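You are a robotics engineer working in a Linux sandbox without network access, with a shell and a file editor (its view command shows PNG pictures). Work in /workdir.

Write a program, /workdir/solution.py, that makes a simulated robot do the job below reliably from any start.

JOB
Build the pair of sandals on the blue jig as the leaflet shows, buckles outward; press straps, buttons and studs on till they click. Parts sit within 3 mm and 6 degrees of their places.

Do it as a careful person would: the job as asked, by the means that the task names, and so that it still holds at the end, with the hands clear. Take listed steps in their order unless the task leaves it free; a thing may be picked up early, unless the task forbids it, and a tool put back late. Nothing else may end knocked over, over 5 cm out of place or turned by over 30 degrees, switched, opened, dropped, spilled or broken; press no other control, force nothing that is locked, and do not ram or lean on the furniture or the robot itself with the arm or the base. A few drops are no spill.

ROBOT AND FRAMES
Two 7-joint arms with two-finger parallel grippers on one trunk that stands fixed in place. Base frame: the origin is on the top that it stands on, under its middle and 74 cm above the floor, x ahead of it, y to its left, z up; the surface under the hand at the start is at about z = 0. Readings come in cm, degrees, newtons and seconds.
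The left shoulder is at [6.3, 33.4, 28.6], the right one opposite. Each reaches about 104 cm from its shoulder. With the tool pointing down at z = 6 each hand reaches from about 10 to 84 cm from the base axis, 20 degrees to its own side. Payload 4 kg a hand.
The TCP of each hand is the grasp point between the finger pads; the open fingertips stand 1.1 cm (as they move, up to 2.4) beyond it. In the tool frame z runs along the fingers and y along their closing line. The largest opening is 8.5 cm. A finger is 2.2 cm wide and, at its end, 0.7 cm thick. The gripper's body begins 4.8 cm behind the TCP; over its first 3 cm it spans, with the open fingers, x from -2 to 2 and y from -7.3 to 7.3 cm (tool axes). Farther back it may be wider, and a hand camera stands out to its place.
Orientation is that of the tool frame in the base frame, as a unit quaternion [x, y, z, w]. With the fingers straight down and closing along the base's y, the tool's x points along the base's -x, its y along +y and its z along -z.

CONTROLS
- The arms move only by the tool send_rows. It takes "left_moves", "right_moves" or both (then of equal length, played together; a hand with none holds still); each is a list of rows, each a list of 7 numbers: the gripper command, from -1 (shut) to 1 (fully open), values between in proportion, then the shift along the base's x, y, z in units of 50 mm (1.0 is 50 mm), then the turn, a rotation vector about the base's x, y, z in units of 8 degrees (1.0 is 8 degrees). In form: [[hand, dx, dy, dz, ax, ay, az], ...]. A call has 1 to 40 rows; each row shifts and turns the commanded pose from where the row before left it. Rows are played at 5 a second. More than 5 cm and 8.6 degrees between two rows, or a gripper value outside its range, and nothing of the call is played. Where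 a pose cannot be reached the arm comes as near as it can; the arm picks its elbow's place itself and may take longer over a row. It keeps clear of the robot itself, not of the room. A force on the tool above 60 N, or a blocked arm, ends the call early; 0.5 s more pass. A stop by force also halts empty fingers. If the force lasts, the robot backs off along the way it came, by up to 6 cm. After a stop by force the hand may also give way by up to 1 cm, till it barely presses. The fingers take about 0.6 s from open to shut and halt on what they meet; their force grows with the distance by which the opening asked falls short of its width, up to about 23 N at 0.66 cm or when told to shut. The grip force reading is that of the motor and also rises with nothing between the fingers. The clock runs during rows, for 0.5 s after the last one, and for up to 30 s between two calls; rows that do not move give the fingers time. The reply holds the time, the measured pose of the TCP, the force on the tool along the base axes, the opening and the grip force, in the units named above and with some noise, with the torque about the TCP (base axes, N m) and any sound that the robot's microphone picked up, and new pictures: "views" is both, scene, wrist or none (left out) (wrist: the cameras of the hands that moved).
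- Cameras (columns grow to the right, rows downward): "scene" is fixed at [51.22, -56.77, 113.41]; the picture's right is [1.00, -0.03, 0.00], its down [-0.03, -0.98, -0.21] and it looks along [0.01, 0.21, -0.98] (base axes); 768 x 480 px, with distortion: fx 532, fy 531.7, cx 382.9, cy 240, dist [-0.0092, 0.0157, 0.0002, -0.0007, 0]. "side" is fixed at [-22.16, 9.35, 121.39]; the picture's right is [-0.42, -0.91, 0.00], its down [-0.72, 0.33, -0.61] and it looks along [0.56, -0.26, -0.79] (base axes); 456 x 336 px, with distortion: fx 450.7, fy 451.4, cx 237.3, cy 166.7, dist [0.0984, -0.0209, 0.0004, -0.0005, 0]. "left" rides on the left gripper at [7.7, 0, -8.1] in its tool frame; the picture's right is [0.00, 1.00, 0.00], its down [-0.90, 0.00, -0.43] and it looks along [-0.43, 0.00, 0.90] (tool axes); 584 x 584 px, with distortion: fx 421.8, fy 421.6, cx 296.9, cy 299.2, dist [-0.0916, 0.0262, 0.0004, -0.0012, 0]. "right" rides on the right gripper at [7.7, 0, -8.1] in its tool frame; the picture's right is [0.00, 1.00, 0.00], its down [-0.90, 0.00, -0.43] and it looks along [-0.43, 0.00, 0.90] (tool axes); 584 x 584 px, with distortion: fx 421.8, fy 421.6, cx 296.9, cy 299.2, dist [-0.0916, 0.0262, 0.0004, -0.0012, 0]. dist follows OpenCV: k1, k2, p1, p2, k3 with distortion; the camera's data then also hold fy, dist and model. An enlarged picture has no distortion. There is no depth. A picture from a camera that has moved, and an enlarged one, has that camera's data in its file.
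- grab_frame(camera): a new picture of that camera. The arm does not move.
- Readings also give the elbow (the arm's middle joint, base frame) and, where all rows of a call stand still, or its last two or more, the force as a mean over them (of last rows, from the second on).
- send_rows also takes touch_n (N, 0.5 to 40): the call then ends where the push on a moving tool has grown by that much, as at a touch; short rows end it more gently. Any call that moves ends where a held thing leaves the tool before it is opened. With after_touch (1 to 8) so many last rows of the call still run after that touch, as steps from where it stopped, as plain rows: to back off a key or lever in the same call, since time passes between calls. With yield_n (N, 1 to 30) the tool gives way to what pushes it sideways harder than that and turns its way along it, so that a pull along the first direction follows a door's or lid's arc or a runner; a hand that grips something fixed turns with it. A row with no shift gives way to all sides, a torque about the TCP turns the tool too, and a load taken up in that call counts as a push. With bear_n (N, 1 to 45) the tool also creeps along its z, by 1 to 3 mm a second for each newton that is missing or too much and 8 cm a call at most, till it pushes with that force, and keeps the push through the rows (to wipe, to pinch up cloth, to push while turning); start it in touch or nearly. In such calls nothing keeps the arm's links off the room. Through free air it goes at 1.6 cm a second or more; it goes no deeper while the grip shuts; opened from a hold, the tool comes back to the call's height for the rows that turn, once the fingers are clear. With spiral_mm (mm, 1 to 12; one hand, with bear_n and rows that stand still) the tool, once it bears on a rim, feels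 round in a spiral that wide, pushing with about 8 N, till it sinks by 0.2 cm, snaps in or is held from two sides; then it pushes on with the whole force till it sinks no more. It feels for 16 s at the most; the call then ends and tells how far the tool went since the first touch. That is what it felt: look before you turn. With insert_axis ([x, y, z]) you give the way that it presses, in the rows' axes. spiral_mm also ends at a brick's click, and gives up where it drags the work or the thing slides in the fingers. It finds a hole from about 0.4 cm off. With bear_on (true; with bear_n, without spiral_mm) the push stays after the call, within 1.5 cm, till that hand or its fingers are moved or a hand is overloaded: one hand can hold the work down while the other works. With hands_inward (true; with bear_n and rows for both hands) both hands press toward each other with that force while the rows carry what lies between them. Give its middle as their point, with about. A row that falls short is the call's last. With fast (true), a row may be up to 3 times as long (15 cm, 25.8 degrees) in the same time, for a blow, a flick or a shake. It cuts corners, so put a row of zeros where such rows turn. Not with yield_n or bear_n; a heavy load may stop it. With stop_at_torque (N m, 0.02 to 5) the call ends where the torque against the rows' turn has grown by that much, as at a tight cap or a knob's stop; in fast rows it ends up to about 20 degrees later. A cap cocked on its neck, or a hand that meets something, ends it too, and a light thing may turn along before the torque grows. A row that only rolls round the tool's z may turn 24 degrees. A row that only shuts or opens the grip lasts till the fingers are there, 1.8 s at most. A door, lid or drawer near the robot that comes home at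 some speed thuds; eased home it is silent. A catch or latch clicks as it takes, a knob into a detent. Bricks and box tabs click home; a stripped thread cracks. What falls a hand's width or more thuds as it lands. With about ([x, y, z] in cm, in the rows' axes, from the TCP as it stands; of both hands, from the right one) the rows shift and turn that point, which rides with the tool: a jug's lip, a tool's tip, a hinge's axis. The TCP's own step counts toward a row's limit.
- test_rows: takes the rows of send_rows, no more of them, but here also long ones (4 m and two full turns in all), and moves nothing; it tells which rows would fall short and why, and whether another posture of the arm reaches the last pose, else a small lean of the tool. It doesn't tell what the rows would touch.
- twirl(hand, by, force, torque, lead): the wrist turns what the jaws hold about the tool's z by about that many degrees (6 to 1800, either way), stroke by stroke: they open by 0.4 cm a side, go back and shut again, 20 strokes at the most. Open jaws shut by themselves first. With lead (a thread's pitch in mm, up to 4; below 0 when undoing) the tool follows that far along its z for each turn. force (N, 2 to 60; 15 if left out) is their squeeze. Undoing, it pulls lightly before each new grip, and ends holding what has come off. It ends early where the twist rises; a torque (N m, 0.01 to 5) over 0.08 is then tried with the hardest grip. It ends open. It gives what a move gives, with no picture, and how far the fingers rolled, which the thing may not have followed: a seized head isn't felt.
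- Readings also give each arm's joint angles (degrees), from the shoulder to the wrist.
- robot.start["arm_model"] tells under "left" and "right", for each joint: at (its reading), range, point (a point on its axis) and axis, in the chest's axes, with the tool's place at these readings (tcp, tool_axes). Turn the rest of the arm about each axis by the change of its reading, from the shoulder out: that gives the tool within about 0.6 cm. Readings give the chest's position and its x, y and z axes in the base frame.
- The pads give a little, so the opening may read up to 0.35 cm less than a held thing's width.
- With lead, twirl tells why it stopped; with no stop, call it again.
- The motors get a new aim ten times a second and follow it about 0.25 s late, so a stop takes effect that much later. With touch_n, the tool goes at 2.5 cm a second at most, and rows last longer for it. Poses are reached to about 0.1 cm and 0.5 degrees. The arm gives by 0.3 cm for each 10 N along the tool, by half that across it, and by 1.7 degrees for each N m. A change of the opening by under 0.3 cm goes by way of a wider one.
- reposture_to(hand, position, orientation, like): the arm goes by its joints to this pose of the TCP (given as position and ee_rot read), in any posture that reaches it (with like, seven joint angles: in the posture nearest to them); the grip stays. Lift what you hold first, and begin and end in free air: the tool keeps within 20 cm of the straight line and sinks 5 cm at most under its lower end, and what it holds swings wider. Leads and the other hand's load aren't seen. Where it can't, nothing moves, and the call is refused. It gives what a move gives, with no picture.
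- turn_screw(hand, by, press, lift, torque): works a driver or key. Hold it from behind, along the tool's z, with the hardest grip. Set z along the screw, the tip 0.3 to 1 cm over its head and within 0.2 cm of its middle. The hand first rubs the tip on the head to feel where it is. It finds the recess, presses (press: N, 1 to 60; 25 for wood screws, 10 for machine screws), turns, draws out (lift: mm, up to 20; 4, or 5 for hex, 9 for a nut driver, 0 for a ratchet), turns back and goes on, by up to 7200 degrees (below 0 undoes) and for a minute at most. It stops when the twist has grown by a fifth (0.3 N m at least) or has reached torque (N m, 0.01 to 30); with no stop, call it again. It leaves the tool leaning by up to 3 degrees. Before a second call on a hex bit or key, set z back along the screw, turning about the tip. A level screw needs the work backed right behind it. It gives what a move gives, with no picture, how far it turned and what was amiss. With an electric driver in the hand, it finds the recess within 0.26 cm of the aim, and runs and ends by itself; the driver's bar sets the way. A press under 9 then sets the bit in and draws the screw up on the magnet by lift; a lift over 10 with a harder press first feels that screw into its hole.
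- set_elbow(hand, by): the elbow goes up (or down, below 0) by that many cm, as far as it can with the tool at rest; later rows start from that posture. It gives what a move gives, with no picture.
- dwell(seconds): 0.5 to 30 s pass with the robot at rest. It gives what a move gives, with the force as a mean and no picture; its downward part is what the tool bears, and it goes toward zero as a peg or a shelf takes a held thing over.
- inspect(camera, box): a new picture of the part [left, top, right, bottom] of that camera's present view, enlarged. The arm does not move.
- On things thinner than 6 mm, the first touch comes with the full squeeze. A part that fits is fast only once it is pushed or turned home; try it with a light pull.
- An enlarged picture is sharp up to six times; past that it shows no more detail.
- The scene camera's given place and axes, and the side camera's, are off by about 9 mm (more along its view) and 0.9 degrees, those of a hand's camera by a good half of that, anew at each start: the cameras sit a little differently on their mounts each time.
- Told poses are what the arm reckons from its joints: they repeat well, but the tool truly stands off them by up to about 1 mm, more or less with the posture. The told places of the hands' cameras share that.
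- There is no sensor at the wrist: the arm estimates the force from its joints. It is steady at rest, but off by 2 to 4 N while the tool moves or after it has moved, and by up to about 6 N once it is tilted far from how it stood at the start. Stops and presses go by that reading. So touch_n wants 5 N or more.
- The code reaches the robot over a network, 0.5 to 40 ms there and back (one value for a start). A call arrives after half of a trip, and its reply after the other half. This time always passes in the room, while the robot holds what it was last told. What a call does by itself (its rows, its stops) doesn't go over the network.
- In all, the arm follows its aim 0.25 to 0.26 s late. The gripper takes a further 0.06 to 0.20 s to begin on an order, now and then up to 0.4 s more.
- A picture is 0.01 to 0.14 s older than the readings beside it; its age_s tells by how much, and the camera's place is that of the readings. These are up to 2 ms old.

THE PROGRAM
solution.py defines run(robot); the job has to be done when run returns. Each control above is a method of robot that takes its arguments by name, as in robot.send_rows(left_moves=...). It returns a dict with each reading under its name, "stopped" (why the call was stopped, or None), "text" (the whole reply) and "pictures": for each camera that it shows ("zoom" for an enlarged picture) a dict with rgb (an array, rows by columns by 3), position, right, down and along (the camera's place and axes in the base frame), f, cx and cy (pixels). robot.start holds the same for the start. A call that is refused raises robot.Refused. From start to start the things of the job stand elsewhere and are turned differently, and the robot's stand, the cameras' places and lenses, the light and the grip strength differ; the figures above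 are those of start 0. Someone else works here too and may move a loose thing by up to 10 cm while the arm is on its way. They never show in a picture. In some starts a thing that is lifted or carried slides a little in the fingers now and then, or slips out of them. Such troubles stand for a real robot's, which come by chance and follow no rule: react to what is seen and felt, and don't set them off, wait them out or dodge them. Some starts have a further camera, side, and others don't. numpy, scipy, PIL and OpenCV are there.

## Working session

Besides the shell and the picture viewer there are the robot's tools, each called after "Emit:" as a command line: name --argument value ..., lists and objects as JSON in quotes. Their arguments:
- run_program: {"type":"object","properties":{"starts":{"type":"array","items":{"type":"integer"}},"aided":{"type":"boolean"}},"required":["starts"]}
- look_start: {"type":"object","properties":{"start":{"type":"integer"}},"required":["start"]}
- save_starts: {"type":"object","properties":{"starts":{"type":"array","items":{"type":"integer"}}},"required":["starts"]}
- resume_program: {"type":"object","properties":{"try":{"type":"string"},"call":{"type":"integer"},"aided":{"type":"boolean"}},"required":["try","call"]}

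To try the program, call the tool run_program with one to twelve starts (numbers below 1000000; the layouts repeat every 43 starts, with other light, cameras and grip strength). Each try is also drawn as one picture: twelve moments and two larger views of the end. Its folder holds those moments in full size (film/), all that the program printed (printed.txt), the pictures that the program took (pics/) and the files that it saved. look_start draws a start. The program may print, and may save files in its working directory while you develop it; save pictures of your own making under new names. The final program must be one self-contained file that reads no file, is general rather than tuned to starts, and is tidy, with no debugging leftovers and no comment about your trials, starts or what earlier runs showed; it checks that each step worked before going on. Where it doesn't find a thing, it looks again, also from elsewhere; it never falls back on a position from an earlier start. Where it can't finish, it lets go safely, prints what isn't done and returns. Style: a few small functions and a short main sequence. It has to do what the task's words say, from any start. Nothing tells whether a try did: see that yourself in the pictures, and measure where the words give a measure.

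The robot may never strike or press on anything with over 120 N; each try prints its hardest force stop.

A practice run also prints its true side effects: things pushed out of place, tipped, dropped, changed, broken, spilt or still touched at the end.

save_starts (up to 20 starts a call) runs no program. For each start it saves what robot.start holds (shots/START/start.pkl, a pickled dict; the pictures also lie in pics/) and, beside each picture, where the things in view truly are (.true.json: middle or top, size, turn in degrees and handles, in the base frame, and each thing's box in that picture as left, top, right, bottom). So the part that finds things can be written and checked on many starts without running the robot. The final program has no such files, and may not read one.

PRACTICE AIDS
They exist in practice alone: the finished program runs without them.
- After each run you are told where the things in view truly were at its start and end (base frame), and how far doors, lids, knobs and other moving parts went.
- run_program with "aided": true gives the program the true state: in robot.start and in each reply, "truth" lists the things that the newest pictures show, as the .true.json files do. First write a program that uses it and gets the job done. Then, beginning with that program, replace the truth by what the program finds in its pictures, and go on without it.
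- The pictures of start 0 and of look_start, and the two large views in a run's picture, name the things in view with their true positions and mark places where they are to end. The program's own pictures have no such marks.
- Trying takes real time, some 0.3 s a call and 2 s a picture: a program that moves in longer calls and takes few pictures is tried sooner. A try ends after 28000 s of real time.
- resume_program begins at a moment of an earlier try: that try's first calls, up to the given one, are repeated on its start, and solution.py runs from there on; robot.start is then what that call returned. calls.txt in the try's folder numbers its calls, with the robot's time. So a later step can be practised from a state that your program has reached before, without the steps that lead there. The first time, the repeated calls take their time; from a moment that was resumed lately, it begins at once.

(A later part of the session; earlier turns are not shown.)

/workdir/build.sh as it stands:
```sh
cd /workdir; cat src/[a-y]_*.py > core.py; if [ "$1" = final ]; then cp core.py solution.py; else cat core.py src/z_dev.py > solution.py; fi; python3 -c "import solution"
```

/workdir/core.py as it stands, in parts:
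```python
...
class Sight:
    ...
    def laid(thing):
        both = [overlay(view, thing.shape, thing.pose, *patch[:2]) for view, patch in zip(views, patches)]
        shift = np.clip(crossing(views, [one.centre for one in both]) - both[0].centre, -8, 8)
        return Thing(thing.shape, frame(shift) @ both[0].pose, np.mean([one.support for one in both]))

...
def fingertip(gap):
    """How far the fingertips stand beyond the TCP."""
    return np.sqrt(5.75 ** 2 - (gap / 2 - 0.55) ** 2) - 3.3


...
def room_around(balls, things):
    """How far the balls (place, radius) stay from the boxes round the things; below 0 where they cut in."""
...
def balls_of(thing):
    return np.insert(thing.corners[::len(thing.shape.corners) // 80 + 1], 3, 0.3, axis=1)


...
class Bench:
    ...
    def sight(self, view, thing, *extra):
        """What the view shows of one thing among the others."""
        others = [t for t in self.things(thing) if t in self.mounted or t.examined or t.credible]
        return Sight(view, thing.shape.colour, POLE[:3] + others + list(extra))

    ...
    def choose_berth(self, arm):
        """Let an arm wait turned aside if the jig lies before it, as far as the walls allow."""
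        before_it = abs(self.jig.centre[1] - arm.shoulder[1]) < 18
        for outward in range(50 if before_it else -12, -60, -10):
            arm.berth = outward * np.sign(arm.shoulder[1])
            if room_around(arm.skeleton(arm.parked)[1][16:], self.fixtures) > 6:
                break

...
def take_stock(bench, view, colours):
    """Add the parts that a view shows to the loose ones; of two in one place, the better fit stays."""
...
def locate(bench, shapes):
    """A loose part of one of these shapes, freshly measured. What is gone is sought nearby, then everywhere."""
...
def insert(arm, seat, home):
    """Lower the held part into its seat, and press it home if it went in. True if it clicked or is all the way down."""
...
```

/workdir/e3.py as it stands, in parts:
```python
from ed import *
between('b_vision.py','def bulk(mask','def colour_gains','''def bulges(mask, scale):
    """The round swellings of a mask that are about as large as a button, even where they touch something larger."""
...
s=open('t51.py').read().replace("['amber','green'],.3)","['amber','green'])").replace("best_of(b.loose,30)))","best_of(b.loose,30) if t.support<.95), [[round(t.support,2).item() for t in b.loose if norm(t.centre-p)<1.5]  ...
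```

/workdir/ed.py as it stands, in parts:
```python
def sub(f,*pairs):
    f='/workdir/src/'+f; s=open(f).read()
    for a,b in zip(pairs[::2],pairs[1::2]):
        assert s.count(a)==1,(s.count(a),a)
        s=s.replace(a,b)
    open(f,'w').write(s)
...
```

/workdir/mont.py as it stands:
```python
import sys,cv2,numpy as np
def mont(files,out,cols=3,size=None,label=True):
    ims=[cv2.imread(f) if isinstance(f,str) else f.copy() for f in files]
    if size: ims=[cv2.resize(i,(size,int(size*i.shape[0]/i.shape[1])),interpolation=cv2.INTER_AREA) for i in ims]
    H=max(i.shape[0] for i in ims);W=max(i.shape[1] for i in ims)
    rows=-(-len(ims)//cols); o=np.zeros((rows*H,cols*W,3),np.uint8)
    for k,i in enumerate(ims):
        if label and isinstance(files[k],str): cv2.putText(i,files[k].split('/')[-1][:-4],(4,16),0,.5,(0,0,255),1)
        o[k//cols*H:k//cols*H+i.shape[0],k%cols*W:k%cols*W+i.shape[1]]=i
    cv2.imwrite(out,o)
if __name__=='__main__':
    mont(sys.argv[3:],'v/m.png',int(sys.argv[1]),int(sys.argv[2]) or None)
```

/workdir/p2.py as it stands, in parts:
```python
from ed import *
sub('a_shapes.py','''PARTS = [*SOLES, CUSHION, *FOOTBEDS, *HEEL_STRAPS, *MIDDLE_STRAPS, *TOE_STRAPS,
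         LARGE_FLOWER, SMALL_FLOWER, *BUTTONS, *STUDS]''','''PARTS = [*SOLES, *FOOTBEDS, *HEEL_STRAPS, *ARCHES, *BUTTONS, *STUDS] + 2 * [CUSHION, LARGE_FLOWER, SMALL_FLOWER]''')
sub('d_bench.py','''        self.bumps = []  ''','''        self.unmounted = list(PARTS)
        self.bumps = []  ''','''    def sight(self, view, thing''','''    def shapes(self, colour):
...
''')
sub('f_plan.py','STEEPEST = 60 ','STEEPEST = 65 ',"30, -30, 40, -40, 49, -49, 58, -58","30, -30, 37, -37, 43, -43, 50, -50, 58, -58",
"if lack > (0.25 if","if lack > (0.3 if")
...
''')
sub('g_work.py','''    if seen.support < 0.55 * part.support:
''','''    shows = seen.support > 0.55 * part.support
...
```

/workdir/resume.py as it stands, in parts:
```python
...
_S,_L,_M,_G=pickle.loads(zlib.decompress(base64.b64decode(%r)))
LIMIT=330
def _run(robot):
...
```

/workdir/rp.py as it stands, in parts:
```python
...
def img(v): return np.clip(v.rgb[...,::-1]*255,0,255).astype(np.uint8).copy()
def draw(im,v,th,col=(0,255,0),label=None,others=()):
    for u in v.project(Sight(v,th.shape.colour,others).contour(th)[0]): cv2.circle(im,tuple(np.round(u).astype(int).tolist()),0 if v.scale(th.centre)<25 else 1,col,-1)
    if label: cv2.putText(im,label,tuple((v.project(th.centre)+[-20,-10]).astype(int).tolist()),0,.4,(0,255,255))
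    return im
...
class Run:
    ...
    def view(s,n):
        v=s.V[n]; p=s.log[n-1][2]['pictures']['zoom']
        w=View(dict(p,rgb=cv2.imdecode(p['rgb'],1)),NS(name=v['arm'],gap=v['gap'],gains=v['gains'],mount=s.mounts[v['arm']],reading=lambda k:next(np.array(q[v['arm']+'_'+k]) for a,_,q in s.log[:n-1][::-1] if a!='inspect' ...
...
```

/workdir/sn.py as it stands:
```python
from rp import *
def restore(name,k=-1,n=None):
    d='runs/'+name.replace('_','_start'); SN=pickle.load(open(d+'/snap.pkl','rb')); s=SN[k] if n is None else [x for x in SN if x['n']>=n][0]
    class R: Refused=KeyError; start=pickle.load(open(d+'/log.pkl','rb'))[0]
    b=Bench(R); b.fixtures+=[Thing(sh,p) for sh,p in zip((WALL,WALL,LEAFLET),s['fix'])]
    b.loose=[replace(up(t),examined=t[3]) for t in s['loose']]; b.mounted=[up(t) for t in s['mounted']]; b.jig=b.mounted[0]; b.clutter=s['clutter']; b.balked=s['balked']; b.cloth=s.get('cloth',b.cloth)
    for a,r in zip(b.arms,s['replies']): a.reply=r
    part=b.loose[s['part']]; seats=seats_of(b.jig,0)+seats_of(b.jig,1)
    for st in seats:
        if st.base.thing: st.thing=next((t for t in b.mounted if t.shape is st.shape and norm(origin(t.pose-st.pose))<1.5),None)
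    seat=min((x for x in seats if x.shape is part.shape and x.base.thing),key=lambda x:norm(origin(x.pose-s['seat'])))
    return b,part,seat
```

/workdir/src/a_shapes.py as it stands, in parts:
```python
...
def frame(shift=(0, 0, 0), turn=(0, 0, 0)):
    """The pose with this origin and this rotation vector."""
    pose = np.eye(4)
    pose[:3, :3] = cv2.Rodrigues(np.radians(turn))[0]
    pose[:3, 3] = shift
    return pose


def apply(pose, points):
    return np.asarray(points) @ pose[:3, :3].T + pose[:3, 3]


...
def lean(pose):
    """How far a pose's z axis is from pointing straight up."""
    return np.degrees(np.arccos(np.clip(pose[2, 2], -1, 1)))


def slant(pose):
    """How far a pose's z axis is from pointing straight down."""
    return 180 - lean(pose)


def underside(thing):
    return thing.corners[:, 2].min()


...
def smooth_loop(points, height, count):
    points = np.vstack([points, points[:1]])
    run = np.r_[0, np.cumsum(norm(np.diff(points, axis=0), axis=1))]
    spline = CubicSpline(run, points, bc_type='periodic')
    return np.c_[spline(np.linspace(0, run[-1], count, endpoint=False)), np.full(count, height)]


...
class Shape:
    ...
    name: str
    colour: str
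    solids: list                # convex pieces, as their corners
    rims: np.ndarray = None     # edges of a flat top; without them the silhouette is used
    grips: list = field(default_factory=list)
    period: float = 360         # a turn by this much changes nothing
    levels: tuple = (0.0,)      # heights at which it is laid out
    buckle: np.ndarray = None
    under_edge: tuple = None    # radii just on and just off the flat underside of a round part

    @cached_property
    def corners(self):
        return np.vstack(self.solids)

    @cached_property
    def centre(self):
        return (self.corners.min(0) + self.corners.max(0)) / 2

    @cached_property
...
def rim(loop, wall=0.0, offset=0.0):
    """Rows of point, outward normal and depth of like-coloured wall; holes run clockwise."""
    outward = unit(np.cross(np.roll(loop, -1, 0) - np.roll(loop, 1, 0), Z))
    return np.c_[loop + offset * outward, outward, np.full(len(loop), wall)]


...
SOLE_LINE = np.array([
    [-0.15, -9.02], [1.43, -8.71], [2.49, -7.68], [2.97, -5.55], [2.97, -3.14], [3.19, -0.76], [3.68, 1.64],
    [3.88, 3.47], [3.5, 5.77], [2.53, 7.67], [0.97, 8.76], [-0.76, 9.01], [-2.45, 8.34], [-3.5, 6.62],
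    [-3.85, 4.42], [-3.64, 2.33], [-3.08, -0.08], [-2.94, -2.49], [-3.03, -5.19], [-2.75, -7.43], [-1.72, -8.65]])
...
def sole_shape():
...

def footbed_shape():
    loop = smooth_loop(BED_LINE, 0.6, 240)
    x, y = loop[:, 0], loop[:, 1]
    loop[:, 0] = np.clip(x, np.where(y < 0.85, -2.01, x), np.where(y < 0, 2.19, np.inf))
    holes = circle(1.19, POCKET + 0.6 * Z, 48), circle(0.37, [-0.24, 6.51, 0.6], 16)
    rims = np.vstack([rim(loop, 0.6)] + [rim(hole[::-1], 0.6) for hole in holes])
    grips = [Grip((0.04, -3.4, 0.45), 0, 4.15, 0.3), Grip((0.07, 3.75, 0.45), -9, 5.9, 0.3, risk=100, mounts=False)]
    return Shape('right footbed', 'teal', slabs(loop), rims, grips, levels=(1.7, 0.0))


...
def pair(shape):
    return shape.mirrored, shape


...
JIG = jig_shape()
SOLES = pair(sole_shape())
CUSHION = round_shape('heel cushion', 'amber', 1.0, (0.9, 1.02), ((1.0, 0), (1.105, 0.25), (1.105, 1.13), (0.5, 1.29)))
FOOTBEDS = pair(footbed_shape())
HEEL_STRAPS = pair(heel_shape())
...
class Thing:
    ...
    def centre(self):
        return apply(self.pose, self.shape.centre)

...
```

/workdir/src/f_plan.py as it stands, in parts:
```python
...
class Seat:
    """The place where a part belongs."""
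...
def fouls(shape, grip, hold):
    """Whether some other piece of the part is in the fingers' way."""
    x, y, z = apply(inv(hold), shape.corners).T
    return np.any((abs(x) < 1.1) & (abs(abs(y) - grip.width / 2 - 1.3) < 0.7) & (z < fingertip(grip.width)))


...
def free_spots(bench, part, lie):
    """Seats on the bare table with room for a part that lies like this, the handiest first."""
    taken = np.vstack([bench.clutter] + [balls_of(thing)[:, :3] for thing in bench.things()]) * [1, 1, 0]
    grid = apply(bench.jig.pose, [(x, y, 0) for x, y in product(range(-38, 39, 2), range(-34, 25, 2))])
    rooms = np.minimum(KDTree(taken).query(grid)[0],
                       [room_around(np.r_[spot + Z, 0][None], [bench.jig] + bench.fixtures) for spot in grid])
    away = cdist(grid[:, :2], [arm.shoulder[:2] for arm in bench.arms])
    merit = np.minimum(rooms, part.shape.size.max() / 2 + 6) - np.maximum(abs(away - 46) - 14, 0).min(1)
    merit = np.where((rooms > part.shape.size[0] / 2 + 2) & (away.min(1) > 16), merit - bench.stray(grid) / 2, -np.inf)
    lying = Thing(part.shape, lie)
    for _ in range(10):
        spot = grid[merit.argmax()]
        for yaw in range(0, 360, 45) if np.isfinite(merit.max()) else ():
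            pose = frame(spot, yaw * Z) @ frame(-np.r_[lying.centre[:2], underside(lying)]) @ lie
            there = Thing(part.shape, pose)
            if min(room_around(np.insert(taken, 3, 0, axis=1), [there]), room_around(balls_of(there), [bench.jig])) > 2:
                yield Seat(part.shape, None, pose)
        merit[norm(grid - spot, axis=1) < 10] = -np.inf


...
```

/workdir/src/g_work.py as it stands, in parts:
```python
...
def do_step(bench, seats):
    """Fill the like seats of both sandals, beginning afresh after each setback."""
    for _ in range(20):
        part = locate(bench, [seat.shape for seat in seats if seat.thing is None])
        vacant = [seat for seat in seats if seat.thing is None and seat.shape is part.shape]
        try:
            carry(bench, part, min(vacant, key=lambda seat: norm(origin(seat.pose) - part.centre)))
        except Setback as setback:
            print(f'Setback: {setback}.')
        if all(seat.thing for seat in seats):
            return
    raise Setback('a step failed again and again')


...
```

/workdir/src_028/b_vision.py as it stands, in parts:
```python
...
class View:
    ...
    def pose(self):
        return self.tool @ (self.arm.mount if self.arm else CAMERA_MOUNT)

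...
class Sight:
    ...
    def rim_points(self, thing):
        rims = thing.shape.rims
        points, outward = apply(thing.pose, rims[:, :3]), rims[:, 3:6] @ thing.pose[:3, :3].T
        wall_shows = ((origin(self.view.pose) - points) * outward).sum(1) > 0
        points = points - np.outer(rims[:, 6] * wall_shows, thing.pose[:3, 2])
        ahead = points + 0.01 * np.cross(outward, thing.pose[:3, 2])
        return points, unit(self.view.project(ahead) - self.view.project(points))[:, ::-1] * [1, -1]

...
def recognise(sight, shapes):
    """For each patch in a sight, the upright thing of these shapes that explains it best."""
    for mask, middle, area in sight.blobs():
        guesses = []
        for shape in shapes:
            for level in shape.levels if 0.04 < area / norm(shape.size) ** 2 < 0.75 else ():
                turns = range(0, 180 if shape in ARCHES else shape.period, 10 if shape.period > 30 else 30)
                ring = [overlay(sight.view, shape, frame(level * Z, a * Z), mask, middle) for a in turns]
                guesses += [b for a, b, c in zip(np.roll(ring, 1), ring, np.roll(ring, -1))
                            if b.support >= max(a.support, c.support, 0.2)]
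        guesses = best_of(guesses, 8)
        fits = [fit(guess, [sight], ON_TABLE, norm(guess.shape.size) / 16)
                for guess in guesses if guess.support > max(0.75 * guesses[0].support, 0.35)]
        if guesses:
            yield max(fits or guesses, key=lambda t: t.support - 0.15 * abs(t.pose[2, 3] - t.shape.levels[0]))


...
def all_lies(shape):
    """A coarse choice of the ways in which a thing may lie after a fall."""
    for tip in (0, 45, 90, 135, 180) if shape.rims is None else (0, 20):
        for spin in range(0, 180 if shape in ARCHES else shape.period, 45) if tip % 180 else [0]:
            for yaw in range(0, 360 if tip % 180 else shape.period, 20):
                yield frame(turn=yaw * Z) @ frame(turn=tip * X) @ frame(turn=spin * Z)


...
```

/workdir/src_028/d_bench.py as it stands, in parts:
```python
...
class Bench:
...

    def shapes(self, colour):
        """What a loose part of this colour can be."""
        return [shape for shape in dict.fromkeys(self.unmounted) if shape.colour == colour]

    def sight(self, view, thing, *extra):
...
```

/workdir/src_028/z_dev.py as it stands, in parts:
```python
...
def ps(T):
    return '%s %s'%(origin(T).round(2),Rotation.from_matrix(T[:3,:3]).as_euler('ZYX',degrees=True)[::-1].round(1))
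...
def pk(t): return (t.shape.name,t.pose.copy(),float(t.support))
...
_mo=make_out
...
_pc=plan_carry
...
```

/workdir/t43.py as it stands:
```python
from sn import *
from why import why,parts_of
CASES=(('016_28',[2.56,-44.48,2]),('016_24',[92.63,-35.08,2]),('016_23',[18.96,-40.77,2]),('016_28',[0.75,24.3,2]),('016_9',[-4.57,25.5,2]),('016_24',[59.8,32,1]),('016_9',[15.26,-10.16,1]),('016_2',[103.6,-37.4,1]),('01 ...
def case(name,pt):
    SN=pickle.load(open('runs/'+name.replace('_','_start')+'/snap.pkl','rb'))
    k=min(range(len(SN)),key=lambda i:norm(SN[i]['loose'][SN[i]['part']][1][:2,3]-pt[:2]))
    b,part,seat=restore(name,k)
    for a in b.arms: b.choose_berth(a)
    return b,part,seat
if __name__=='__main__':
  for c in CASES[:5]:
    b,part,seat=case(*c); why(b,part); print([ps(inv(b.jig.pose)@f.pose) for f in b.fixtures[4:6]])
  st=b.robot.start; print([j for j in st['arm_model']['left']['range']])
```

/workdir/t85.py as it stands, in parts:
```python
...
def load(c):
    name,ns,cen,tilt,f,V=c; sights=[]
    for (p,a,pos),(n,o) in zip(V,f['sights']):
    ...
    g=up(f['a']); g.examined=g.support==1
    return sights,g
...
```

```bash
cd /workdir && sh build.sh; sed -n '/PRESS AGAIN/,$p' runs/031_start87/log.txt | grep -v "repo\|gap 8\.[45]" | cut -c1-120
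```

```text
! PRESS AGAIN green stud
   #27 t1081 send r p[ 57.6  -32.47  12.18] F[-0.  3. -0.] gap 2.88  
  fit #28 close_in green stud [ 0.03 -0.08 -0.  ] [ 0.  -0.   0.9] 1.00
   #29 t1083 send r p[ 57.67 -32.58  10.4 ] F[1. 2. 1.] gap 2.88  
   #30 t1084 send r p[ 57.68 -32.58  10.41] F[0. 2. 2.] gap 2.01  
   #31 t1085 send r p[ 57.69 -32.58  10.41] F[0. 2. 4.] gap 2.01  
   #32 t1086 send r p[ 57.7  -32.58  10.4 ] F[-1.  1.  6.] gap 2.01  
   #33 t1087 send r p[ 57.7  -32.58  10.4 ] F[-2.  2.  7.] gap 2.01  
   #34 t1088 send r p[ 57.71 -32.58  10.4 ] F[-2.  1.  9.] gap 2.01  
   #35 t1089 send r p[ 57.7  -32.58  10.41] F[-0.  2.  2.] gap 2.01  
   #36 t1090 send r p[ 57.7  -32.58  10.4 ] F[-0.  2.  0.] gap 2.91  
   #37 t1091 send r p[ 57.59 -32.45  13.71] F[ 1.  1. -2.] gap 2.91  
! PRESS AGAIN right middle strap
   #40 t1099 send r p[ 57.79 -32.55  10.79] F[1. 0. 1.] gap 6.48  
  fit #41 close_in right middle strap [-0.04 -0.14  0.  ] [-0.   0.  -0.3] 0.94
   #42 t1104 send r p[ 57.74 -32.63   4.94] F[-1.  1.  1.] gap 6.48  
   #43 t1105 send r p[ 57.76 -32.64   4.97] F[2. 3. 2.] gap 5.52  
   #44 t1106 send r p[ 57.76 -32.64   4.97] F[2. 3. 2.] gap 5.52  
   #45 t1107 send r p[ 57.76 -32.64   4.97] F[-1.  3.  5.] gap 5.52  
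   #46 t1108 send r p[ 57.76 -32.64   4.97] F[-1.  3.  7.] gap 5.52  
   #47 t1109 send r p[ 57.76 -32.64   4.97] F[-2.  3.  8.] gap 5.52  
   #48 t1110 send r p[ 57.76 -32.64   4.97] F[0. 3. 0.] gap 5.52  
   #49 t1111 send r p[ 57.76 -32.64   4.96] F[-0.  2. -0.] gap 6.39  
   #50 t1113 send r p[ 57.8  -32.6   13.79] F[-1.  1. -2.] gap 6.39  
! PRESS AGAIN green button
   #53 t1118 send r p[ 60.93 -29.14  11.72] F[1. 1. 0.] gap 2.31  
  fit #54 close_in green button [ 0.09 -0.01 -0.  ] [-0.  -0.  -2.5] 1.00
   #55 t1120 send r p[ 60.98 -29.2    9.94] F[-0.  1. -0.] gap 2.31  
   #56 t1122 send r p[ 60.99 -29.2    9.95] F[-0.  1. -0.] gap 1.41  
   #57 t1123 send r p[ 60.99 -29.2    9.94] F[-1.  1.  2.] gap 1.41  
   #58 t1124 send r p[ 61.01 -29.19   9.94] F[-1.  1.  4.] gap 1.41  
   #59 t1124 send r p[ 61.01 -29.19   9.94] F[-1.  1.  4.] gap 1.41  
   #60 t1125 send r p[ 61.02 -29.19   9.94] F[-1.  1.  5.] gap 1.41  
   #61 t1126 send r p[ 61.04 -29.18   9.93] F[-2.  1.  6.] gap 1.41  
   #62 t1127 send r p[ 61.06 -29.18   9.93] F[-3.  1.  9.] gap 1.41  
   #63 t1128 send r p[ 60.99 -29.19   9.94] F[-1.  3. -0.] gap 1.41  
   #64 t1129 send r p[ 60.99 -29.19   9.93] F[-0.  2. -2.] gap 2.31  
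   #65 t1131 send r p[ 60.94 -29.18  13.32] F[-1.  2. -2.] gap 2.31  
! PRESS AGAIN right toe strap
   #68 t1136 send r p[ 61.13 -29.2    9.82] F[ 0.  1. -1.] gap 8.07  
  fit #69 close_in right toe strap [ 0.05 -0.11  0.  ] [ 0.  -0.  -0.4] 0.98
   #70 t1140 send r p[ 61.15 -29.26   4.53] F[-1.  2.  1.] gap 8.07  
   #71 t1141 send r p[ 61.16 -29.24   4.57] F[ 0.  2. -1.] gap 7.11  
   #72 t1142 send r p[ 61.17 -29.24   4.57] F[-0.  2.  2.] gap 7.11  
   #73 t1143 send r p[ 61.17 -29.24   4.57] F[-1.  2.  3.] gap 7.11  
   #74 t1144 send r p[ 61.18 -29.23   4.56] F[-2.  2.  5.] gap 7.11  
   #75 t1145 send r p[ 61.19 -29.23   4.56] F[-2.  2.  6.] gap 7.11  
   #76 t1146 send r p[ 61.19 -29.23   4.56] F[-1.  2.  8.] gap 7.11  
   #77 t1147 send r p[ 61.13 -29.25   4.57] F[2. 3. 0.] gap 7.11  
   #78 t1148 send r p[ 61.13 -29.25   4.56] F[ 1.  3. -0.] gap 8.01  
   #79 t1150 send r p[ 61.19 -29.13  13.42] F[-1.  2. -0.] gap 8.01  
! PRESS AGAIN right heel strap
   #82 t1156 send r p[ 54.52 -35.77   9.38] F[ 0.  3. -1.] gap 6.39  
  fit #83 close_in right heel strap [ 0.03 -0.2   0.  ] [-0.  -0.   0.2] 0.75
   #84 t1159 send r p[ 54.4  -35.91   6.48] F[-0.  2.  1.] gap 6.39  
   #85 t1161 send r p[ 54.39 -35.9    6.51] F[0. 1. 1.] gap 5.43  
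   #86 t1162 send r p[ 54.39 -35.9    6.5 ] F[-0.  2.  3.] gap 5.43  
   #87 t1163 send r p[ 54.4 -35.9   6.5] F[-1.  2.  5.] gap 5.43  
   #88 t1164 send r p[ 54.4 -35.9   6.5] F[-2.  2.  7.] gap 5.43  
   #89 t1165 send r p[ 54.41 -35.9    6.5 ] F[-2.  2.  9.] gap 5.43  
   #90 t1166 send r p[ 54.41 -35.91   6.55] F[-0.  2. -0.] gap 5.43  
   #91 t1167 send r p[ 54.42 -35.91   6.56] F[-0.  2. -0.] gap 6.33  
   #92 t1169 send r p[ 54.55 -35.78  15.39] F[1. 1. 0.] gap 6.33  
! PRESS AGAIN yellow stud
   #95 t1174 send r p[ 48.77 -23.79  12.17] F[0. 1. 0.] gap 2.97  
  fit #96 close_in yellow stud [-0.04 -0.02  0.  ] [-0.  -0.  -4.7] 1.00
   #97 t1176 send r p[ 48.7  -23.82  10.39] F[-1.  0.  0.] gap 2.97  
   #98 t1177 send r p[ 48.71 -23.82  10.39] F[-1.  0.  0.] gap 2.01  
   #99 t1178 send r p[ 48.71 -23.81  10.38] F[-1.  0.  3.] gap 2.01  
   #100 t1179 send r p[ 48.73 -23.81  10.37] F[-2.  0.  4.] gap 2.01  
   #101 t1180 send r p[ 48.74 -23.81  10.37] F[-2.  1.  4.] gap 2.01  
   #102 t1181 send r p[ 48.78 -23.8   10.39] F[-2.  1.  6.] gap 2.01  
   #103 t1182 send r p[ 48.8  -23.79  10.38] F[-2.  1.  9.] gap 2.01  
   #104 t1183 send r p[ 48.71 -23.82  10.4 ] F[0. 1. 1.] gap 2.01  
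   #105 t1184 send r p[ 48.71 -23.82  10.39] F[-1.  1.  0.] gap 2.88  
   #106 t1185 send r p[ 48.75 -23.77  13.72] F[ 1.  1. -1.] gap 2.88  
! PRESS AGAIN left middle strap
   #109 t1190 send r p[ 48.58 -23.63  10.83] F[-0.  3.  1.] gap 6.45  
  fit #110 close_in left middle strap [0.12 0.   0.  ] [-0.   0.  -0.3] 0.98
   #111 t1194 send r p[ 48.63 -23.74   4.97] F[-1.  0.  1.] gap 6.45  
   #112 t1196 send r p[ 48.64 -23.74   4.99] F[-1. -0.  1.] gap 5.52  
   #113 t1197 send r p[ 48.67 -23.69   5.  ] F[-2.  2.  2.] gap 5.52  heard: snap
   #114 t1198 send r p[ 48.67 -23.69   5.  ] F[-2.  3. -0.] gap 5.52  
   #115 t1199 send r p[ 48.71 -23.79   5.12] F[-2.  1. -2.] gap 6.45  
   #116 t1201 send r p[ 48.62 -23.71  13.87] F[ 1.  2. -1.] gap 6.45  
FAST True 10
```

```bash
cd /workdir && cp -r src src_031 && python3 - <<'E'
from ed import *
sub('a_shapes.py','''    under_edge: tuple = None    # radii just on and just off the flat underside of a round part
''','''    under_edge: tuple = None    # radii just on and just off the flat underside of a round part
    lie: np.ndarray = field(default_factory=frame)      # its pose when it shows this colour and these rims
''','''def footbed_shape():''','''def overturned(sole):
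    """A sole as it looks once it has landed on its face."""
    return replace(sole, name=f'overturned {sole.name}', colour='amber', lie=frame(1.7 * Z, 180 * Y),
                   rims=rim(smooth_loop(SOLE_LINE, 0.05, 200), wall=-0.25))


def footbed_shape():''','''SOLES = pair(sole_shape())
''','''SOLES = pair(sole_shape())
OVERTURNED = dict(zip(SOLES, pair(overturned(SOLES[1]))))
''')
sub('b_vision.py','''        ahead = points + 0.01 * np.cross(outward, thing.pose[:3, 2])
''','''        ahead = points + 0.01 * np.cross(outward, thing.pose[:3, 2] * thing.shape.lie[2, 2])
''','frame(level * Z, a * Z), mask, middle)','frame(level * Z, a * Z) @ shape.lie, mask, middle)',
'@ frame(turn=tip * X) @ frame(turn=spin * Z)','@ frame(turn=tip * X) @ frame(turn=spin * Z) @ shape.lie')
sub('d_bench.py','''    def shapes(self, colour):
        """What a loose part of this colour can be."""
        return [shape for shape in dict.fromkeys(self.unmounted) if shape.colour == colour]
''','''    def guises(self, *shapes):
        """These shapes, and what else they may look like after a fall."""
        return [*dict.fromkeys(shapes), *(OVERTURNED[sole] for sole in SOLES if sole in self.upset.intersection(shapes))]

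    def shapes(self, colour):
        """What a loose part of this colour can be."""
        return [shape for shape in self.guises(*self.unmounted) if shape.colour == colour]
''')
sub('g_work.py','''        part = locate(bench, [seat.shape for seat in seats if seat.thing is None])
        vacant = [seat for seat in seats if seat.thing is None and seat.shape is part.shape]
''','''        part = locate(bench, bench.guises(*(seat.shape for seat in seats if seat.thing is None)))
        vacant = [seat for seat in seats if seat.thing is None and part.shape in bench.guises(seat.shape)]
''')
E
sh build.sh; cat rp.py; cat sh2.py
```

```text
import os,pickle,glob,cv2,numpy as np,io,contextlib
import solution as S
from solution import *
from mont import mont
class Stop(BaseException): pass
class Replay:
    replay=1
    class Refused(Exception): pass
    def __init__(s,name,upto=1e9):
        s.start,s.log=pickle.load(open(glob.glob(f'runs/{name}/log.pkl')[0],'rb')); s.i=0; s.upto=upto; s.png=sorted(glob.glob(f'runs/{name}/pics/*zoom.png'),key=lambda f:int(f.split('/')[-1].split('_')[0]))
    def __getattr__(s,name):
        def call(**kw):
            if s.i>=min(len(s.log),s.upto): raise Stop
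            n,k,r=s.log[s.i]; s.i+=1
            if n!=name: print('DIVERGED at',s.i,n,name); raise Stop
            if isinstance(r,str): raise s.Refused(r)
            return dict(r,pictures={c:dict(p,rgb=cv2.imread(s.png.pop(0))[...,::-1].copy() if s.png else cv2.imdecode(p['rgb'],1)) for c,p in r['pictures'].items()})
        return call
def replay(name,upto=1e9,quiet=True):
    S.NPIC[0]=0
    with contextlib.redirect_stdout(io.StringIO()) if quiet else contextlib.nullcontext():
        try: S.run(Replay(name,upto))
        except Stop: pass
def img(v): return np.clip(v.rgb[...,::-1]*255,0,255).astype(np.uint8).copy()
def draw(im,v,th,col=(0,255,0),label=None,others=()):
    for u in v.project(Sight(v,th.shape.colour,others).contour(th)[0]): cv2.circle(im,tuple(np.round(u).astype(int).tolist()),0 if v.scale(th.centre)<25 else 1,col,-1)
    if label: cv2.putText(im,label,tuple((v.project(th.centre)+[-20,-10]).astype(int).tolist()),0,.4,(0,255,255))
    return im
def truth(s):
    import reach; return reach.truth(s)

from types import SimpleNamespace as NS
NAME={s.name:s for s in PARTS+[JIG]+[v for v in vars(S).values() if isinstance(v,Shape)]}
def up(t): return Thing(NAME[t[0]],t[1],t[2])
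class Run:
    def __init__(s,name):
        s.dir=glob.glob(f'runs/{name}')[0]; s.start,s.log=pickle.load(open(s.dir+'/log.pkl','rb')); V,s.fits,s.mounts=pickle.load(open(s.dir+'/fits.pkl','rb')); s.V={v['n']:v for v in V}
        s.off={h:np.array(s.start[h+'_position'])-origin(View(s.start['pictures'][h]).tool) for h in s.mounts}
        if os.path.exists(s.dir+'/m2.pkl'): s.mounts=pickle.load(open(s.dir+'/m2.pkl','rb'))
    def view(s,n):
        v=s.V[n]; p=s.log[n-1][2]['pictures']['zoom']
        w=View(dict(p,rgb=cv2.imdecode(p['rgb'],1)),NS(name=v['arm'],gap=v['gap'],gains=v['gains'],mount=s.mounts[v['arm']],reading=lambda k:next(np.array(q[v['arm']+'_'+k]) for a,_,q in s.log[:n-1][::-1] if a!='inspect' and not isinstance(q,str)))); w.n=n; return w
    def sights(s,f): return [Sight(s.view(n),NAME[f['a'][0]].colour,[up(t) for t in o if t[0] in NAME]) for n,o in f['sights']]
    def show(s,n,prior=False,crop=1):
        v=s.view(n); im=img(v); k=0
        for f in s.fits:
            if f['n']!=n: continue
            si=s.sights(f)[-1]
            for th,col in ((f['a'],(0,0,255)),(f['b'],[(0,255,0),(255,0,0)][k%2]))[not prior:]:
                for u in v.project(si.contour(up(th))[0]): cv2.circle(im,tuple(np.round(u).astype(int).tolist()),1,col,-1)
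            k+=1; cv2.putText(im,'%s %s %.2f'%(f['who'],f['b'][0],f['b'][2]),(60,20*k),0,.65,(0,255,255),2)
        cv2.putText(im,str(n),(2,20),0,.65,(0,255,255),2)
        return im
if __name__=='__main__':
    import sys
    r=Run(sys.argv[1]); ns=list(map(int,sys.argv[2:])); mont([r.show(n,True) for n in ns],'v/m.png',min(len(ns),4),400 if len(ns)>2 else 584)
from rp import *
import sys
ims=[];R={}
for a in sys.argv[1:]:
    if '_' in a: r=R.setdefault(a,None) or Run(a.replace('_','_start')); continue
    ims.append(r.show(int(a),True))
mont(ims,'v/m.png',min(len(ims),4),400)
```

```bash
cd /workdir && sed -i 's/for s in PARTS+\[JIG\]+\[v/for s in PARTS+[JIG]+list(OVERTURNED.values())+[v/' rp.py; sed -n '/DROP left sole/,/Not done/p' runs/020_start11/log.txt | grep "see" | head -2; cat > t95.py <<'E'
from t43 import *
ims=[]
for name,ns,far in (('028_96',(60,62),64),('020_11',(63,65),67)):
    r=Run(name.replace('_','_start')); b,part,seat=restore(name,0)
    for a in b.arms: b.choose_berth(a)
    b.loose.remove(part); b.upset.add(part.shape)
    old=list(b.loose); take_stock(b,r.view(far),{'amber'})
    new=[t for t in b.loose if t not in old]; print([(t.shape.name,ps(t.pose),round(t.support,2)) for t in new])
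    g=max([t for t in new if 'sole' in t.shape.name],key=lambda t:t.support)
    V=[r.view(n) for n in ns]; t=S._mo(b,[b.sight(v,g) for v in V],g); print(t.shape.name,ps(t.pose),t.centre,lean(t.pose),t.support,underside(t))
    ims+=[draw(img(v),v,t) for v in V]
    pickle.dump(pk(t),open('v/%s.pkl'%name,'wb'))
mont(ims,'v/m.png',4,500)
E
python3 t95.py
```

```text
  see #65 #63 left sole (1.00) -> left sole [33.46  8.13  0.43] [ -1.3  -1.8 -92.1] 0.03 cpu 5.0
  see #69 #71 right sole (0.96) -> right sole [10.58 -9.4  -0.  ] [-0.  -0.  -4.3] 0.79 cpu 0.3
[('overturned left sole', '[ 44.51 -17.17   1.7 ] [180.   0. 156.]', np.float64(0.32)), ('yellow button', '[ 18.28 -11.43   0.  ] [ 0.  -0.  24.9]', np.float64(0.24))]
overturned left sole [ 44.38 -17.33   3.34] [179.   13.1 155.8] [ 44.58 -17.4    2.51] 166.84479646893075 0.82 0.8743105230533956
[('heel cushion', '[49.57  5.04  0.  ] [ 0.  -0.   0.1]', np.float64(0.86)), ('overturned left sole', '[35.14 18.23  1.7 ] [180.   -0.   83.5]', np.float64(0.31)), ('yellow stud', '[25.39 24.99 -0.  ] [0. 0. 0.]', np.float32(0.23)), ('heel cushion', '[52.32 -0.31  0.  ] [0.  0.  0.5]', np.float64(0.91)), ('yellow button', '[21.5  27.98  0.  ] [ 0.   0.  12.5]', np.float64(0.6))]
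overturned left sole [35.04 18.24  1.99] [177.7  -0.3  83.3] [35.07 18.22  1.14] 177.70602260993817 0.9383561643835616 -0.06548794501570354
```

View /workdir/v/m.png

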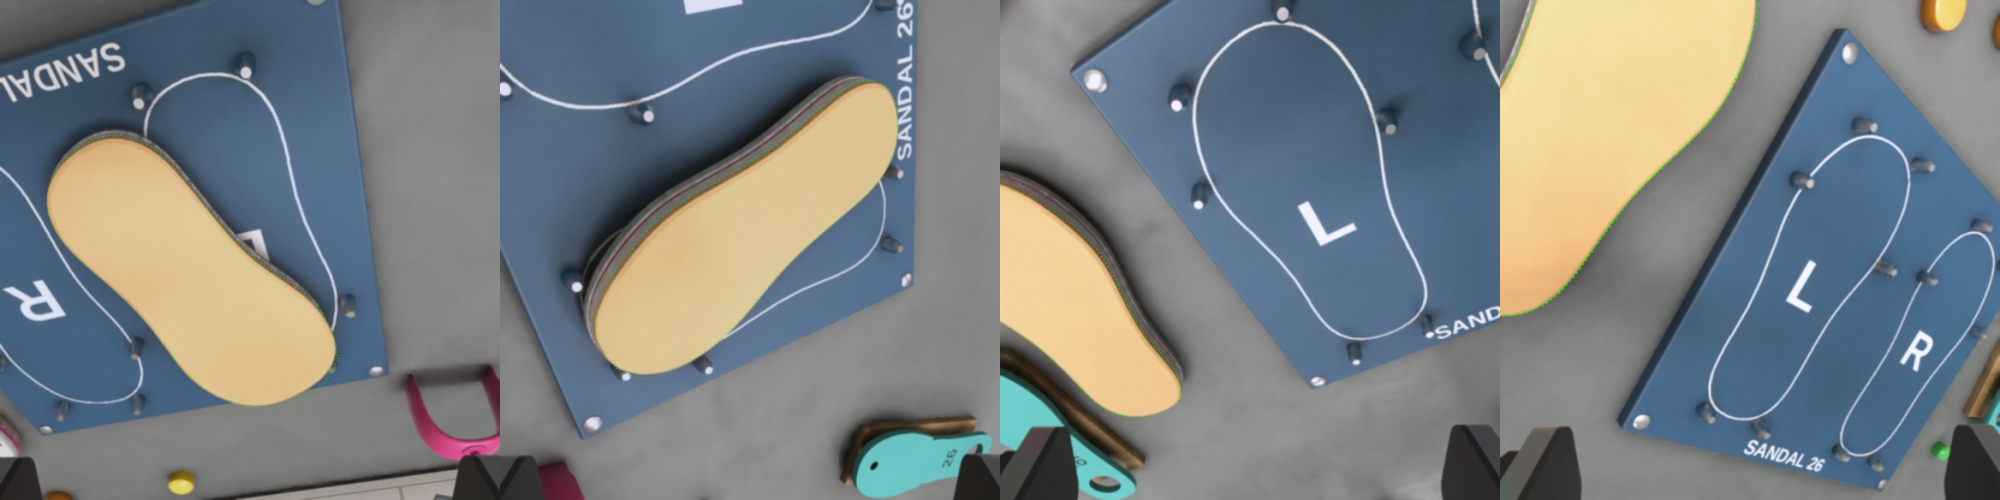

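```bash
cd /workdir && python3 - <<'E'
from ed import *
sub('f_plan.py','''    """Whether some other piece of the part is in the fingers' way."""
    x, y, z = apply(inv(hold), shape.corners).T
    return np.any((abs(x) < 1.1) & (abs(abs(y) - grip.width / 2 - 1.3) < 0.7) & (z < fingertip(grip.width)))
''','''    """Whether some other piece of the part is in the way of the fingers or of the hand's body."""
    x, y, z = apply(inv(hold), shape.corners).T
    at_finger = (abs(x) < 1.1) & (abs(abs(y) - grip.width / 2 - 1.3) < 0.7) & (z < fingertip(grip.width))
    return np.any(at_finger | (abs(x - 2.3) < 8) & (z < -7.5))
''','''    """Seats on the bare table with room for a part that lies like this, the handiest first."""''',
'''    """Seats on the bare table with room for a part to lie like this and to settle upright, the handiest first."""''',
'''    lying = Thing(part.shape, lie)
''','''    foot = min(part.shape.corners, key=lambda corner: corner @ lie[2, :3])
    lies = [frame((foot - part.shape.centre) * [1, 1, 0]) @ turn @ frame(-foot) for turn in (lie, frame())]
''','''            pose = frame(spot, yaw * Z) @ frame(-np.r_[lying.centre[:2], underside(lying)]) @ lie
            there = Thing(part.shape, pose)
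            if min(room_around(np.insert(taken, 3, 0, axis=1), [there]), room_around(balls_of(there), [bench.jig])) > 2:
                yield Seat(part.shape, None, pose)
''','''            laid, upright = (Thing(part.shape, frame(spot, yaw * Z) @ pose) for pose in lies)
            off_jig = room_around(np.vstack([balls_of(laid), balls_of(upright)]), [bench.jig])
            if off_jig > 2 and room_around(np.insert(taken, 3, 0, axis=1), [laid, upright]) > 2:
                yield Seat(part.shape, None, laid.pose)
''')
E
sh build.sh; cat > t96.py <<'E'
from t43 import *
import time
for name in ('028_96','020_11'):
    b,part,seat=restore(name,0)
    for a in b.arms: b.choose_berth(a)
    b.loose.remove(part); b.upset.add(part.shape)
    t=up(pickle.load(open('v/%s.pkl'%name,'rb'))); t.examined=True; b.loose.append(t)
    c=time.time(); pick,put=S._pc(b,t,seat)
    print(name,time.time()-c)
    if pick: print(pick.arm.name,pick.grip,ps(pick.low),slant(pick.low),pick.cost,'\n',ps(put.seat.pose),lean(put.seat.pose),ps(put.low),slant(put.low),put.cost,ps(put.high))
E
python3 t96.py
```

```text
028_96 3.3913373947143555
left Grip(point=array([-0.02, -4.3 ,  1.15]), angle=0, width=6.1, depth=0.55, span=0.0, risk=0.0, mounts=True, leans=(0, 181)) [ 42.76 -20.81   3.93] [163.7  35.9  56.1] 38.94105183555544 1650.4078421497911 
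 [ 21.06 -33.4    8.82] [78.  0. -0.] 78.01049091520966 [ 20.98 -33.56   4.94] [-180.  -64.  -90.] 64.0000000001267 448.39356676688516 [ 24.12 -19.19  15.44] [-180.  -64.  -90.]
020_11 8.020200252532959
right Grip(point=array([-0.02, -4.3 ,  1.15]), angle=0, width=6.1, depth=0.55, span=0.0, risk=0.0, mounts=True, leans=(0, 181)) [31.25 18.66  2.28] [179.6 -37.  173.5] 37.00108884280533 2284.2470753948514 
 [ 7.9  22.81  9.07] [  91.7    0.  -135. ] 91.72659778912934 [ 8.31 22.43  5.28] [180.  49. -45.] 49.000000000144894 417.571733123756 [16.04 14.71 15.78] [180.  49. -45.]
```

```bash
cd /workdir && sed -i 's/LIMIT=330/LIMIT=700/' resume.py; python3 resume.py 028_96 1
```

```text
resume at call 46
```

Emit:
resume_program --try "028_start96" --call 58 --aided true

```text
start 96: the program ran to its end; ended at 414 s after 146 calls; force stops 0; side effects: none; picture: runs/032_start96/film.png
truly, at the start (base frame, cm): left sandal sole middle [25.3, -31.3, 1.2], turned -4.0 degrees; left footbed middle [18.5, -9.2, 2.0], turned -72.0 degrees; heel cushion middle [12.9, 0.8, 0.6], turned -126.0 degrees; large flower middle [24.2, 6.2, 2.0], turned -27.0 degrees; small flower middle [18.8, 8.9, 2.0], turned -27.0 degrees; right sandal sole middle [62.7, -29.8, 1.2], turned 140.0 degrees; right footbed middle [64.5, -41.3, 2.0], turned -44.0 degrees; heel cushion middle [72.7, -17.4, 0.6], turned -155.0 degrees; large flower middle [77.6, -35.1, 2.0], turned -38.0 degrees; small flower middle [82.3, -38.8, 2.0], turned -38.0 degrees; left toe strap middle [37.9, 6.7, 3.1], turned 109.0 degrees; left middle strap middle [44.8, 0.4, 3.4], turned -60.0 degrees; left heel strap middle [48.2, 28.6, 2.6], turned -57.0 degrees; flower button middle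 [24.7, 25.5, 0.6], turned 68.0 degrees; strap stud middle [64.7, -9.7, 0.6], turned 28.0 degrees; right toe strap middle [87.7, -21.8, 3.1], turned 94.0 degrees
truly, at the end (base frame, cm): left sandal sole middle [42.4, -16.1, 2.2], turned -45.0 degrees; left footbed middle [18.5, -9.2, 2.0], turned -72.0 degrees; heel cushion middle [12.9, 0.8, 0.6], turned -126.0 degrees; large flower middle [24.2, 6.2, 2.0], turned -27.0 degrees; small flower middle [18.8, 8.9, 2.0], turned -27.0 degrees; right sandal sole middle [51.1, -24.8, 2.2], turned -45.0 degrees; right footbed middle [64.5, -41.3, 2.0], turned -44.0 degrees; heel cushion middle [72.7, -17.4, 0.6], turned -155.0 degrees; large flower middle [77.6, -35.1, 2.0], turned -38.0 degrees; small flower middle [82.3, -38.8, 2.0], turned -38.0 degrees; left toe strap middle [37.9, 6.7, 3.1], turned 109.0 degrees; left middle strap middle [44.8, 0.4, 3.4], turned -60.0 degrees; left heel strap middle [48.2, 28.6, 2.6], turned -57.0 degrees; flower button middle [24.7, 25.5, 0.6], turned 68.0 degrees; strap stud middle [64.7, -9.7, 0.6], turned 28.0 degrees; right toe strap middle [87.7, -21.8, 3.1], turned 94.0 degrees
END sim 414 real 576 cpu 37 pics 34
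```

```bash
cd /workdir && grep -v "^   #.*repo" runs/032_start96/log.txt | sed -n '/overturned/,$p' | cut -c1-170 | head -50; grep "see\|PLAN" runs/032_start96/log.txt | head -4 | cut -c1-150
```

```text
  see #41 #43 overturned left sole (0.35) -> overturned left sole [ 44.34 -17.29   3.3 ] [179.2  13.3 156.1] 0.79 cpu 3.8
PLAN overturned left sole [ 44.34 -17.29   3.3 ] [179.2  13.3 156.1] 0.79 left tilt 39 cost 1703 449 RELAY [ 21.06 -33.43   8.83] [78.2  0.   0. ] cpu 3.2
   #46 t222 send l p[ 43.44 -17.9    7.77] F[-1. -2.  1.] gap 7.00  
  fit #47 close_in overturned left sole [-0.05 -0.07 -0.06] [ 0.1 -0.   0.2] 0.90
   #48 t225 send l p[ 43.26 -19.66   3.88] F[-2. -0.  2.] gap 7.00  
   #49 t226 send l p[ 43.27 -19.67   3.79] F[-1.  0.  4.] gap 7.04  
   #50 t227 send l p[ 43.26 -19.67   3.79] F[-2.  0.  3.] gap 7.04  
   #51 t229 send l p[ 43.33 -19.66   3.91] F[-2.  1.  4.] gap 6.08  
  load #52 [ 0.09 -0.06  0.01] [-0.   0.   0.8] 1.00
   #53 t231 send l p[ 44.05 -13.24  13.57] F[-1. -1.  0.] gap 6.04  
   #54 t232 send l p[ 43.97 -10.06  12.71] F[-2. -2. -2.] gap 6.04  
   #56 t235 send l p[45.48 -8.15 13.85] F[ 0. -1. -2.] gap 6.04  
   #58 t238 send l p[47.47 -8.18 16.75] F[-3. -0. -1.] gap 6.04  
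   #60 t240 send l p[ 47.41 -10.82  14.33] F[-1.  1.  0.] gap 6.04  
   #62 t243 send l p[ 39.34 -16.23  14.22] F[-1. -0. -2.] gap 6.04  
   #64 t246 send l p[ 24.11 -18.98  16.68] F[-3. -1. -1.] gap 6.04  
  load #66 [-0.32  0.07 -0.43] [-0.2 -2.7  0.3] 0.92
   #67 t255 send l p[ 21.04 -33.26   7.68] F[-2. -0. -1.] gap 6.04  
   #68 t258 send l p[ 21.07 -33.28   6.08] F[-2.  0.  1.] gap 6.04  
   #69 t259 send l p[ 21.07 -33.27   6.1 ] F[-2.  1.  0.] gap 7.00  
   #70 t262 send l p[ 24.13 -18.93  16.63] F[-3. -1. -1.] gap 7.04  
   #71 t263 send l p[ 24.13 -18.93  16.63] F[-3. -1. -1.] gap 8.53  
  see #73 #75 overturned left sole (1.00) -> overturned left sole [ 21.07 -26.53   2.  ] [178.1  -1.  -14.3] 0.61 cpu 3.8
  see #77 #79 overturned left sole (0.61) -> overturned left sole [ 21.   -26.62   1.99] [177.8  -0.3 -14.3] 0.82 cpu 4.4
PLAN overturned left sole [ 21.   -26.62   1.99] [177.8  -0.3 -14.3] 0.82 right tilt 37 cost 1687 685 RELAY [ 48.84 -64.8    8.83] [-81.   -6.9 140.9] cpu 3.9
   #82 t307 send r p[ 20.26 -29.87   4.63] F[ 2. -0.  0.] gap 8.53  
  fit #83 close_in overturned left sole [-0.01 -0.03  0.05] [-0. -0.  0.] 0.69
   #84 t310 send r p[ 20.02 -30.32   1.99] F[ 2.  1. -0.] gap 8.53  
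   #85 t311 send r p[ 20.03 -30.31   1.99] F[1. 1. 1.] gap 7.96  
  load #86 [-0.29 -0.07  0.01] [-0.  0. -1.] 0.42
   #87 t314 send r p[ 22.35 -24.14  12.64] F[1. 1. 0.] gap 7.96  
   #89 t317 send r p[ 33.53 -28.24  12.49] F[ 1.  2. -1.] gap 7.96  
   #91 t321 send r p[ 42.69 -37.44  12.76] F[ 3.  2. -1.] gap 7.96  
   #93 t325 send r p[ 48.06 -50.36  13.8 ] F[ 2.  2. -3.] gap 7.96  
   #95 t329 send r p[ 48.03 -64.99  15.51] F[ 4.  4. -3.] gap 7.92  
  load #97 [0. 0. 0.] [-0.  0.  0.] 0.51
   #98 t335 send r p[ 47.87 -64.92   5.76] F[ 5.  2. -0.] gap 7.92  
   #99 t337 send r p[ 47.9  -64.89   5.  ] F[ 3.  4. -1.] gap 7.92  TOUCH
   #100 t338 send r p[ 47.91 -64.96   4.98] F[ 4.  5. -1.] gap 8.53  
   #101 t340 send r p[ 48.07 -64.92  15.58] F[ 4.  3. -3.] gap 8.53  
   #102 t341 send r p[ 48.08 -64.92  15.56] F[ 4.  3. -2.] gap 8.53  
  see #105 #108 overturned left sole (1.00) -> overturned left sole [ 48.84 -64.8    8.83] [-81.   -6.9 140.9] 0.00 cpu 0.1
  see #117 #114 left sole (0.99) -> left sole [ 56.49 -59.25  -0.  ] [ -0.   -0.  110.1] 0.86 cpu 0.2
PLAN left sole [ 56.49 -59.25  -0.  ] [ -0.   -0.  110.1] 0.86 right tilt 0 cost 9 31 home cpu 0.2
   #120 t374 send r p[ 59.25 -58.31   4.31] F[1. 2. 2.] gap 7.04  
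  fit #121 close_in left sole [-0.03 -0.01 -0.  ] [-0.  -0.   0.1] 0.98
   #122 t377 send r p[ 59.31 -58.31   2.52] F[2. 1. 2.] gap 7.04  
   #123 t378 send r p[ 59.33 -58.3    2.57] F[0. 1. 3.] gap 6.08  
  load #124 [0.05 0.09 0.  ] [ 0.  -0.  -1.3] 1.00
   #125 t381 send r p[ 59.36 -58.22  12.92] F[-0.  1.  1.] gap 6.08  
  see #2 #4 left sole (0.87) -> left sole [ 25.29 -31.28  -0.  ] [-0.  -0.  -3.9] 0.00 cpu 4.8
  see #10 #8 right sole (0.99) -> right sole [ 62.73 -29.8   -0.  ] [ -0.   -0.  139.9] 0.83 cpu 0.5
PLAN right sole [ 62.73 -29.8   -0.  ] [ -0.   -0.  139.9] 0.83 right tilt 0 cost 145 69 home cpu 1.0
  see #41 #43 overturned left sole (0.35) -> overturned left sole [ 44.34 -17.29   3.3 ] [179.2  13.3 156.1] 0.79 cpu 3.8
```

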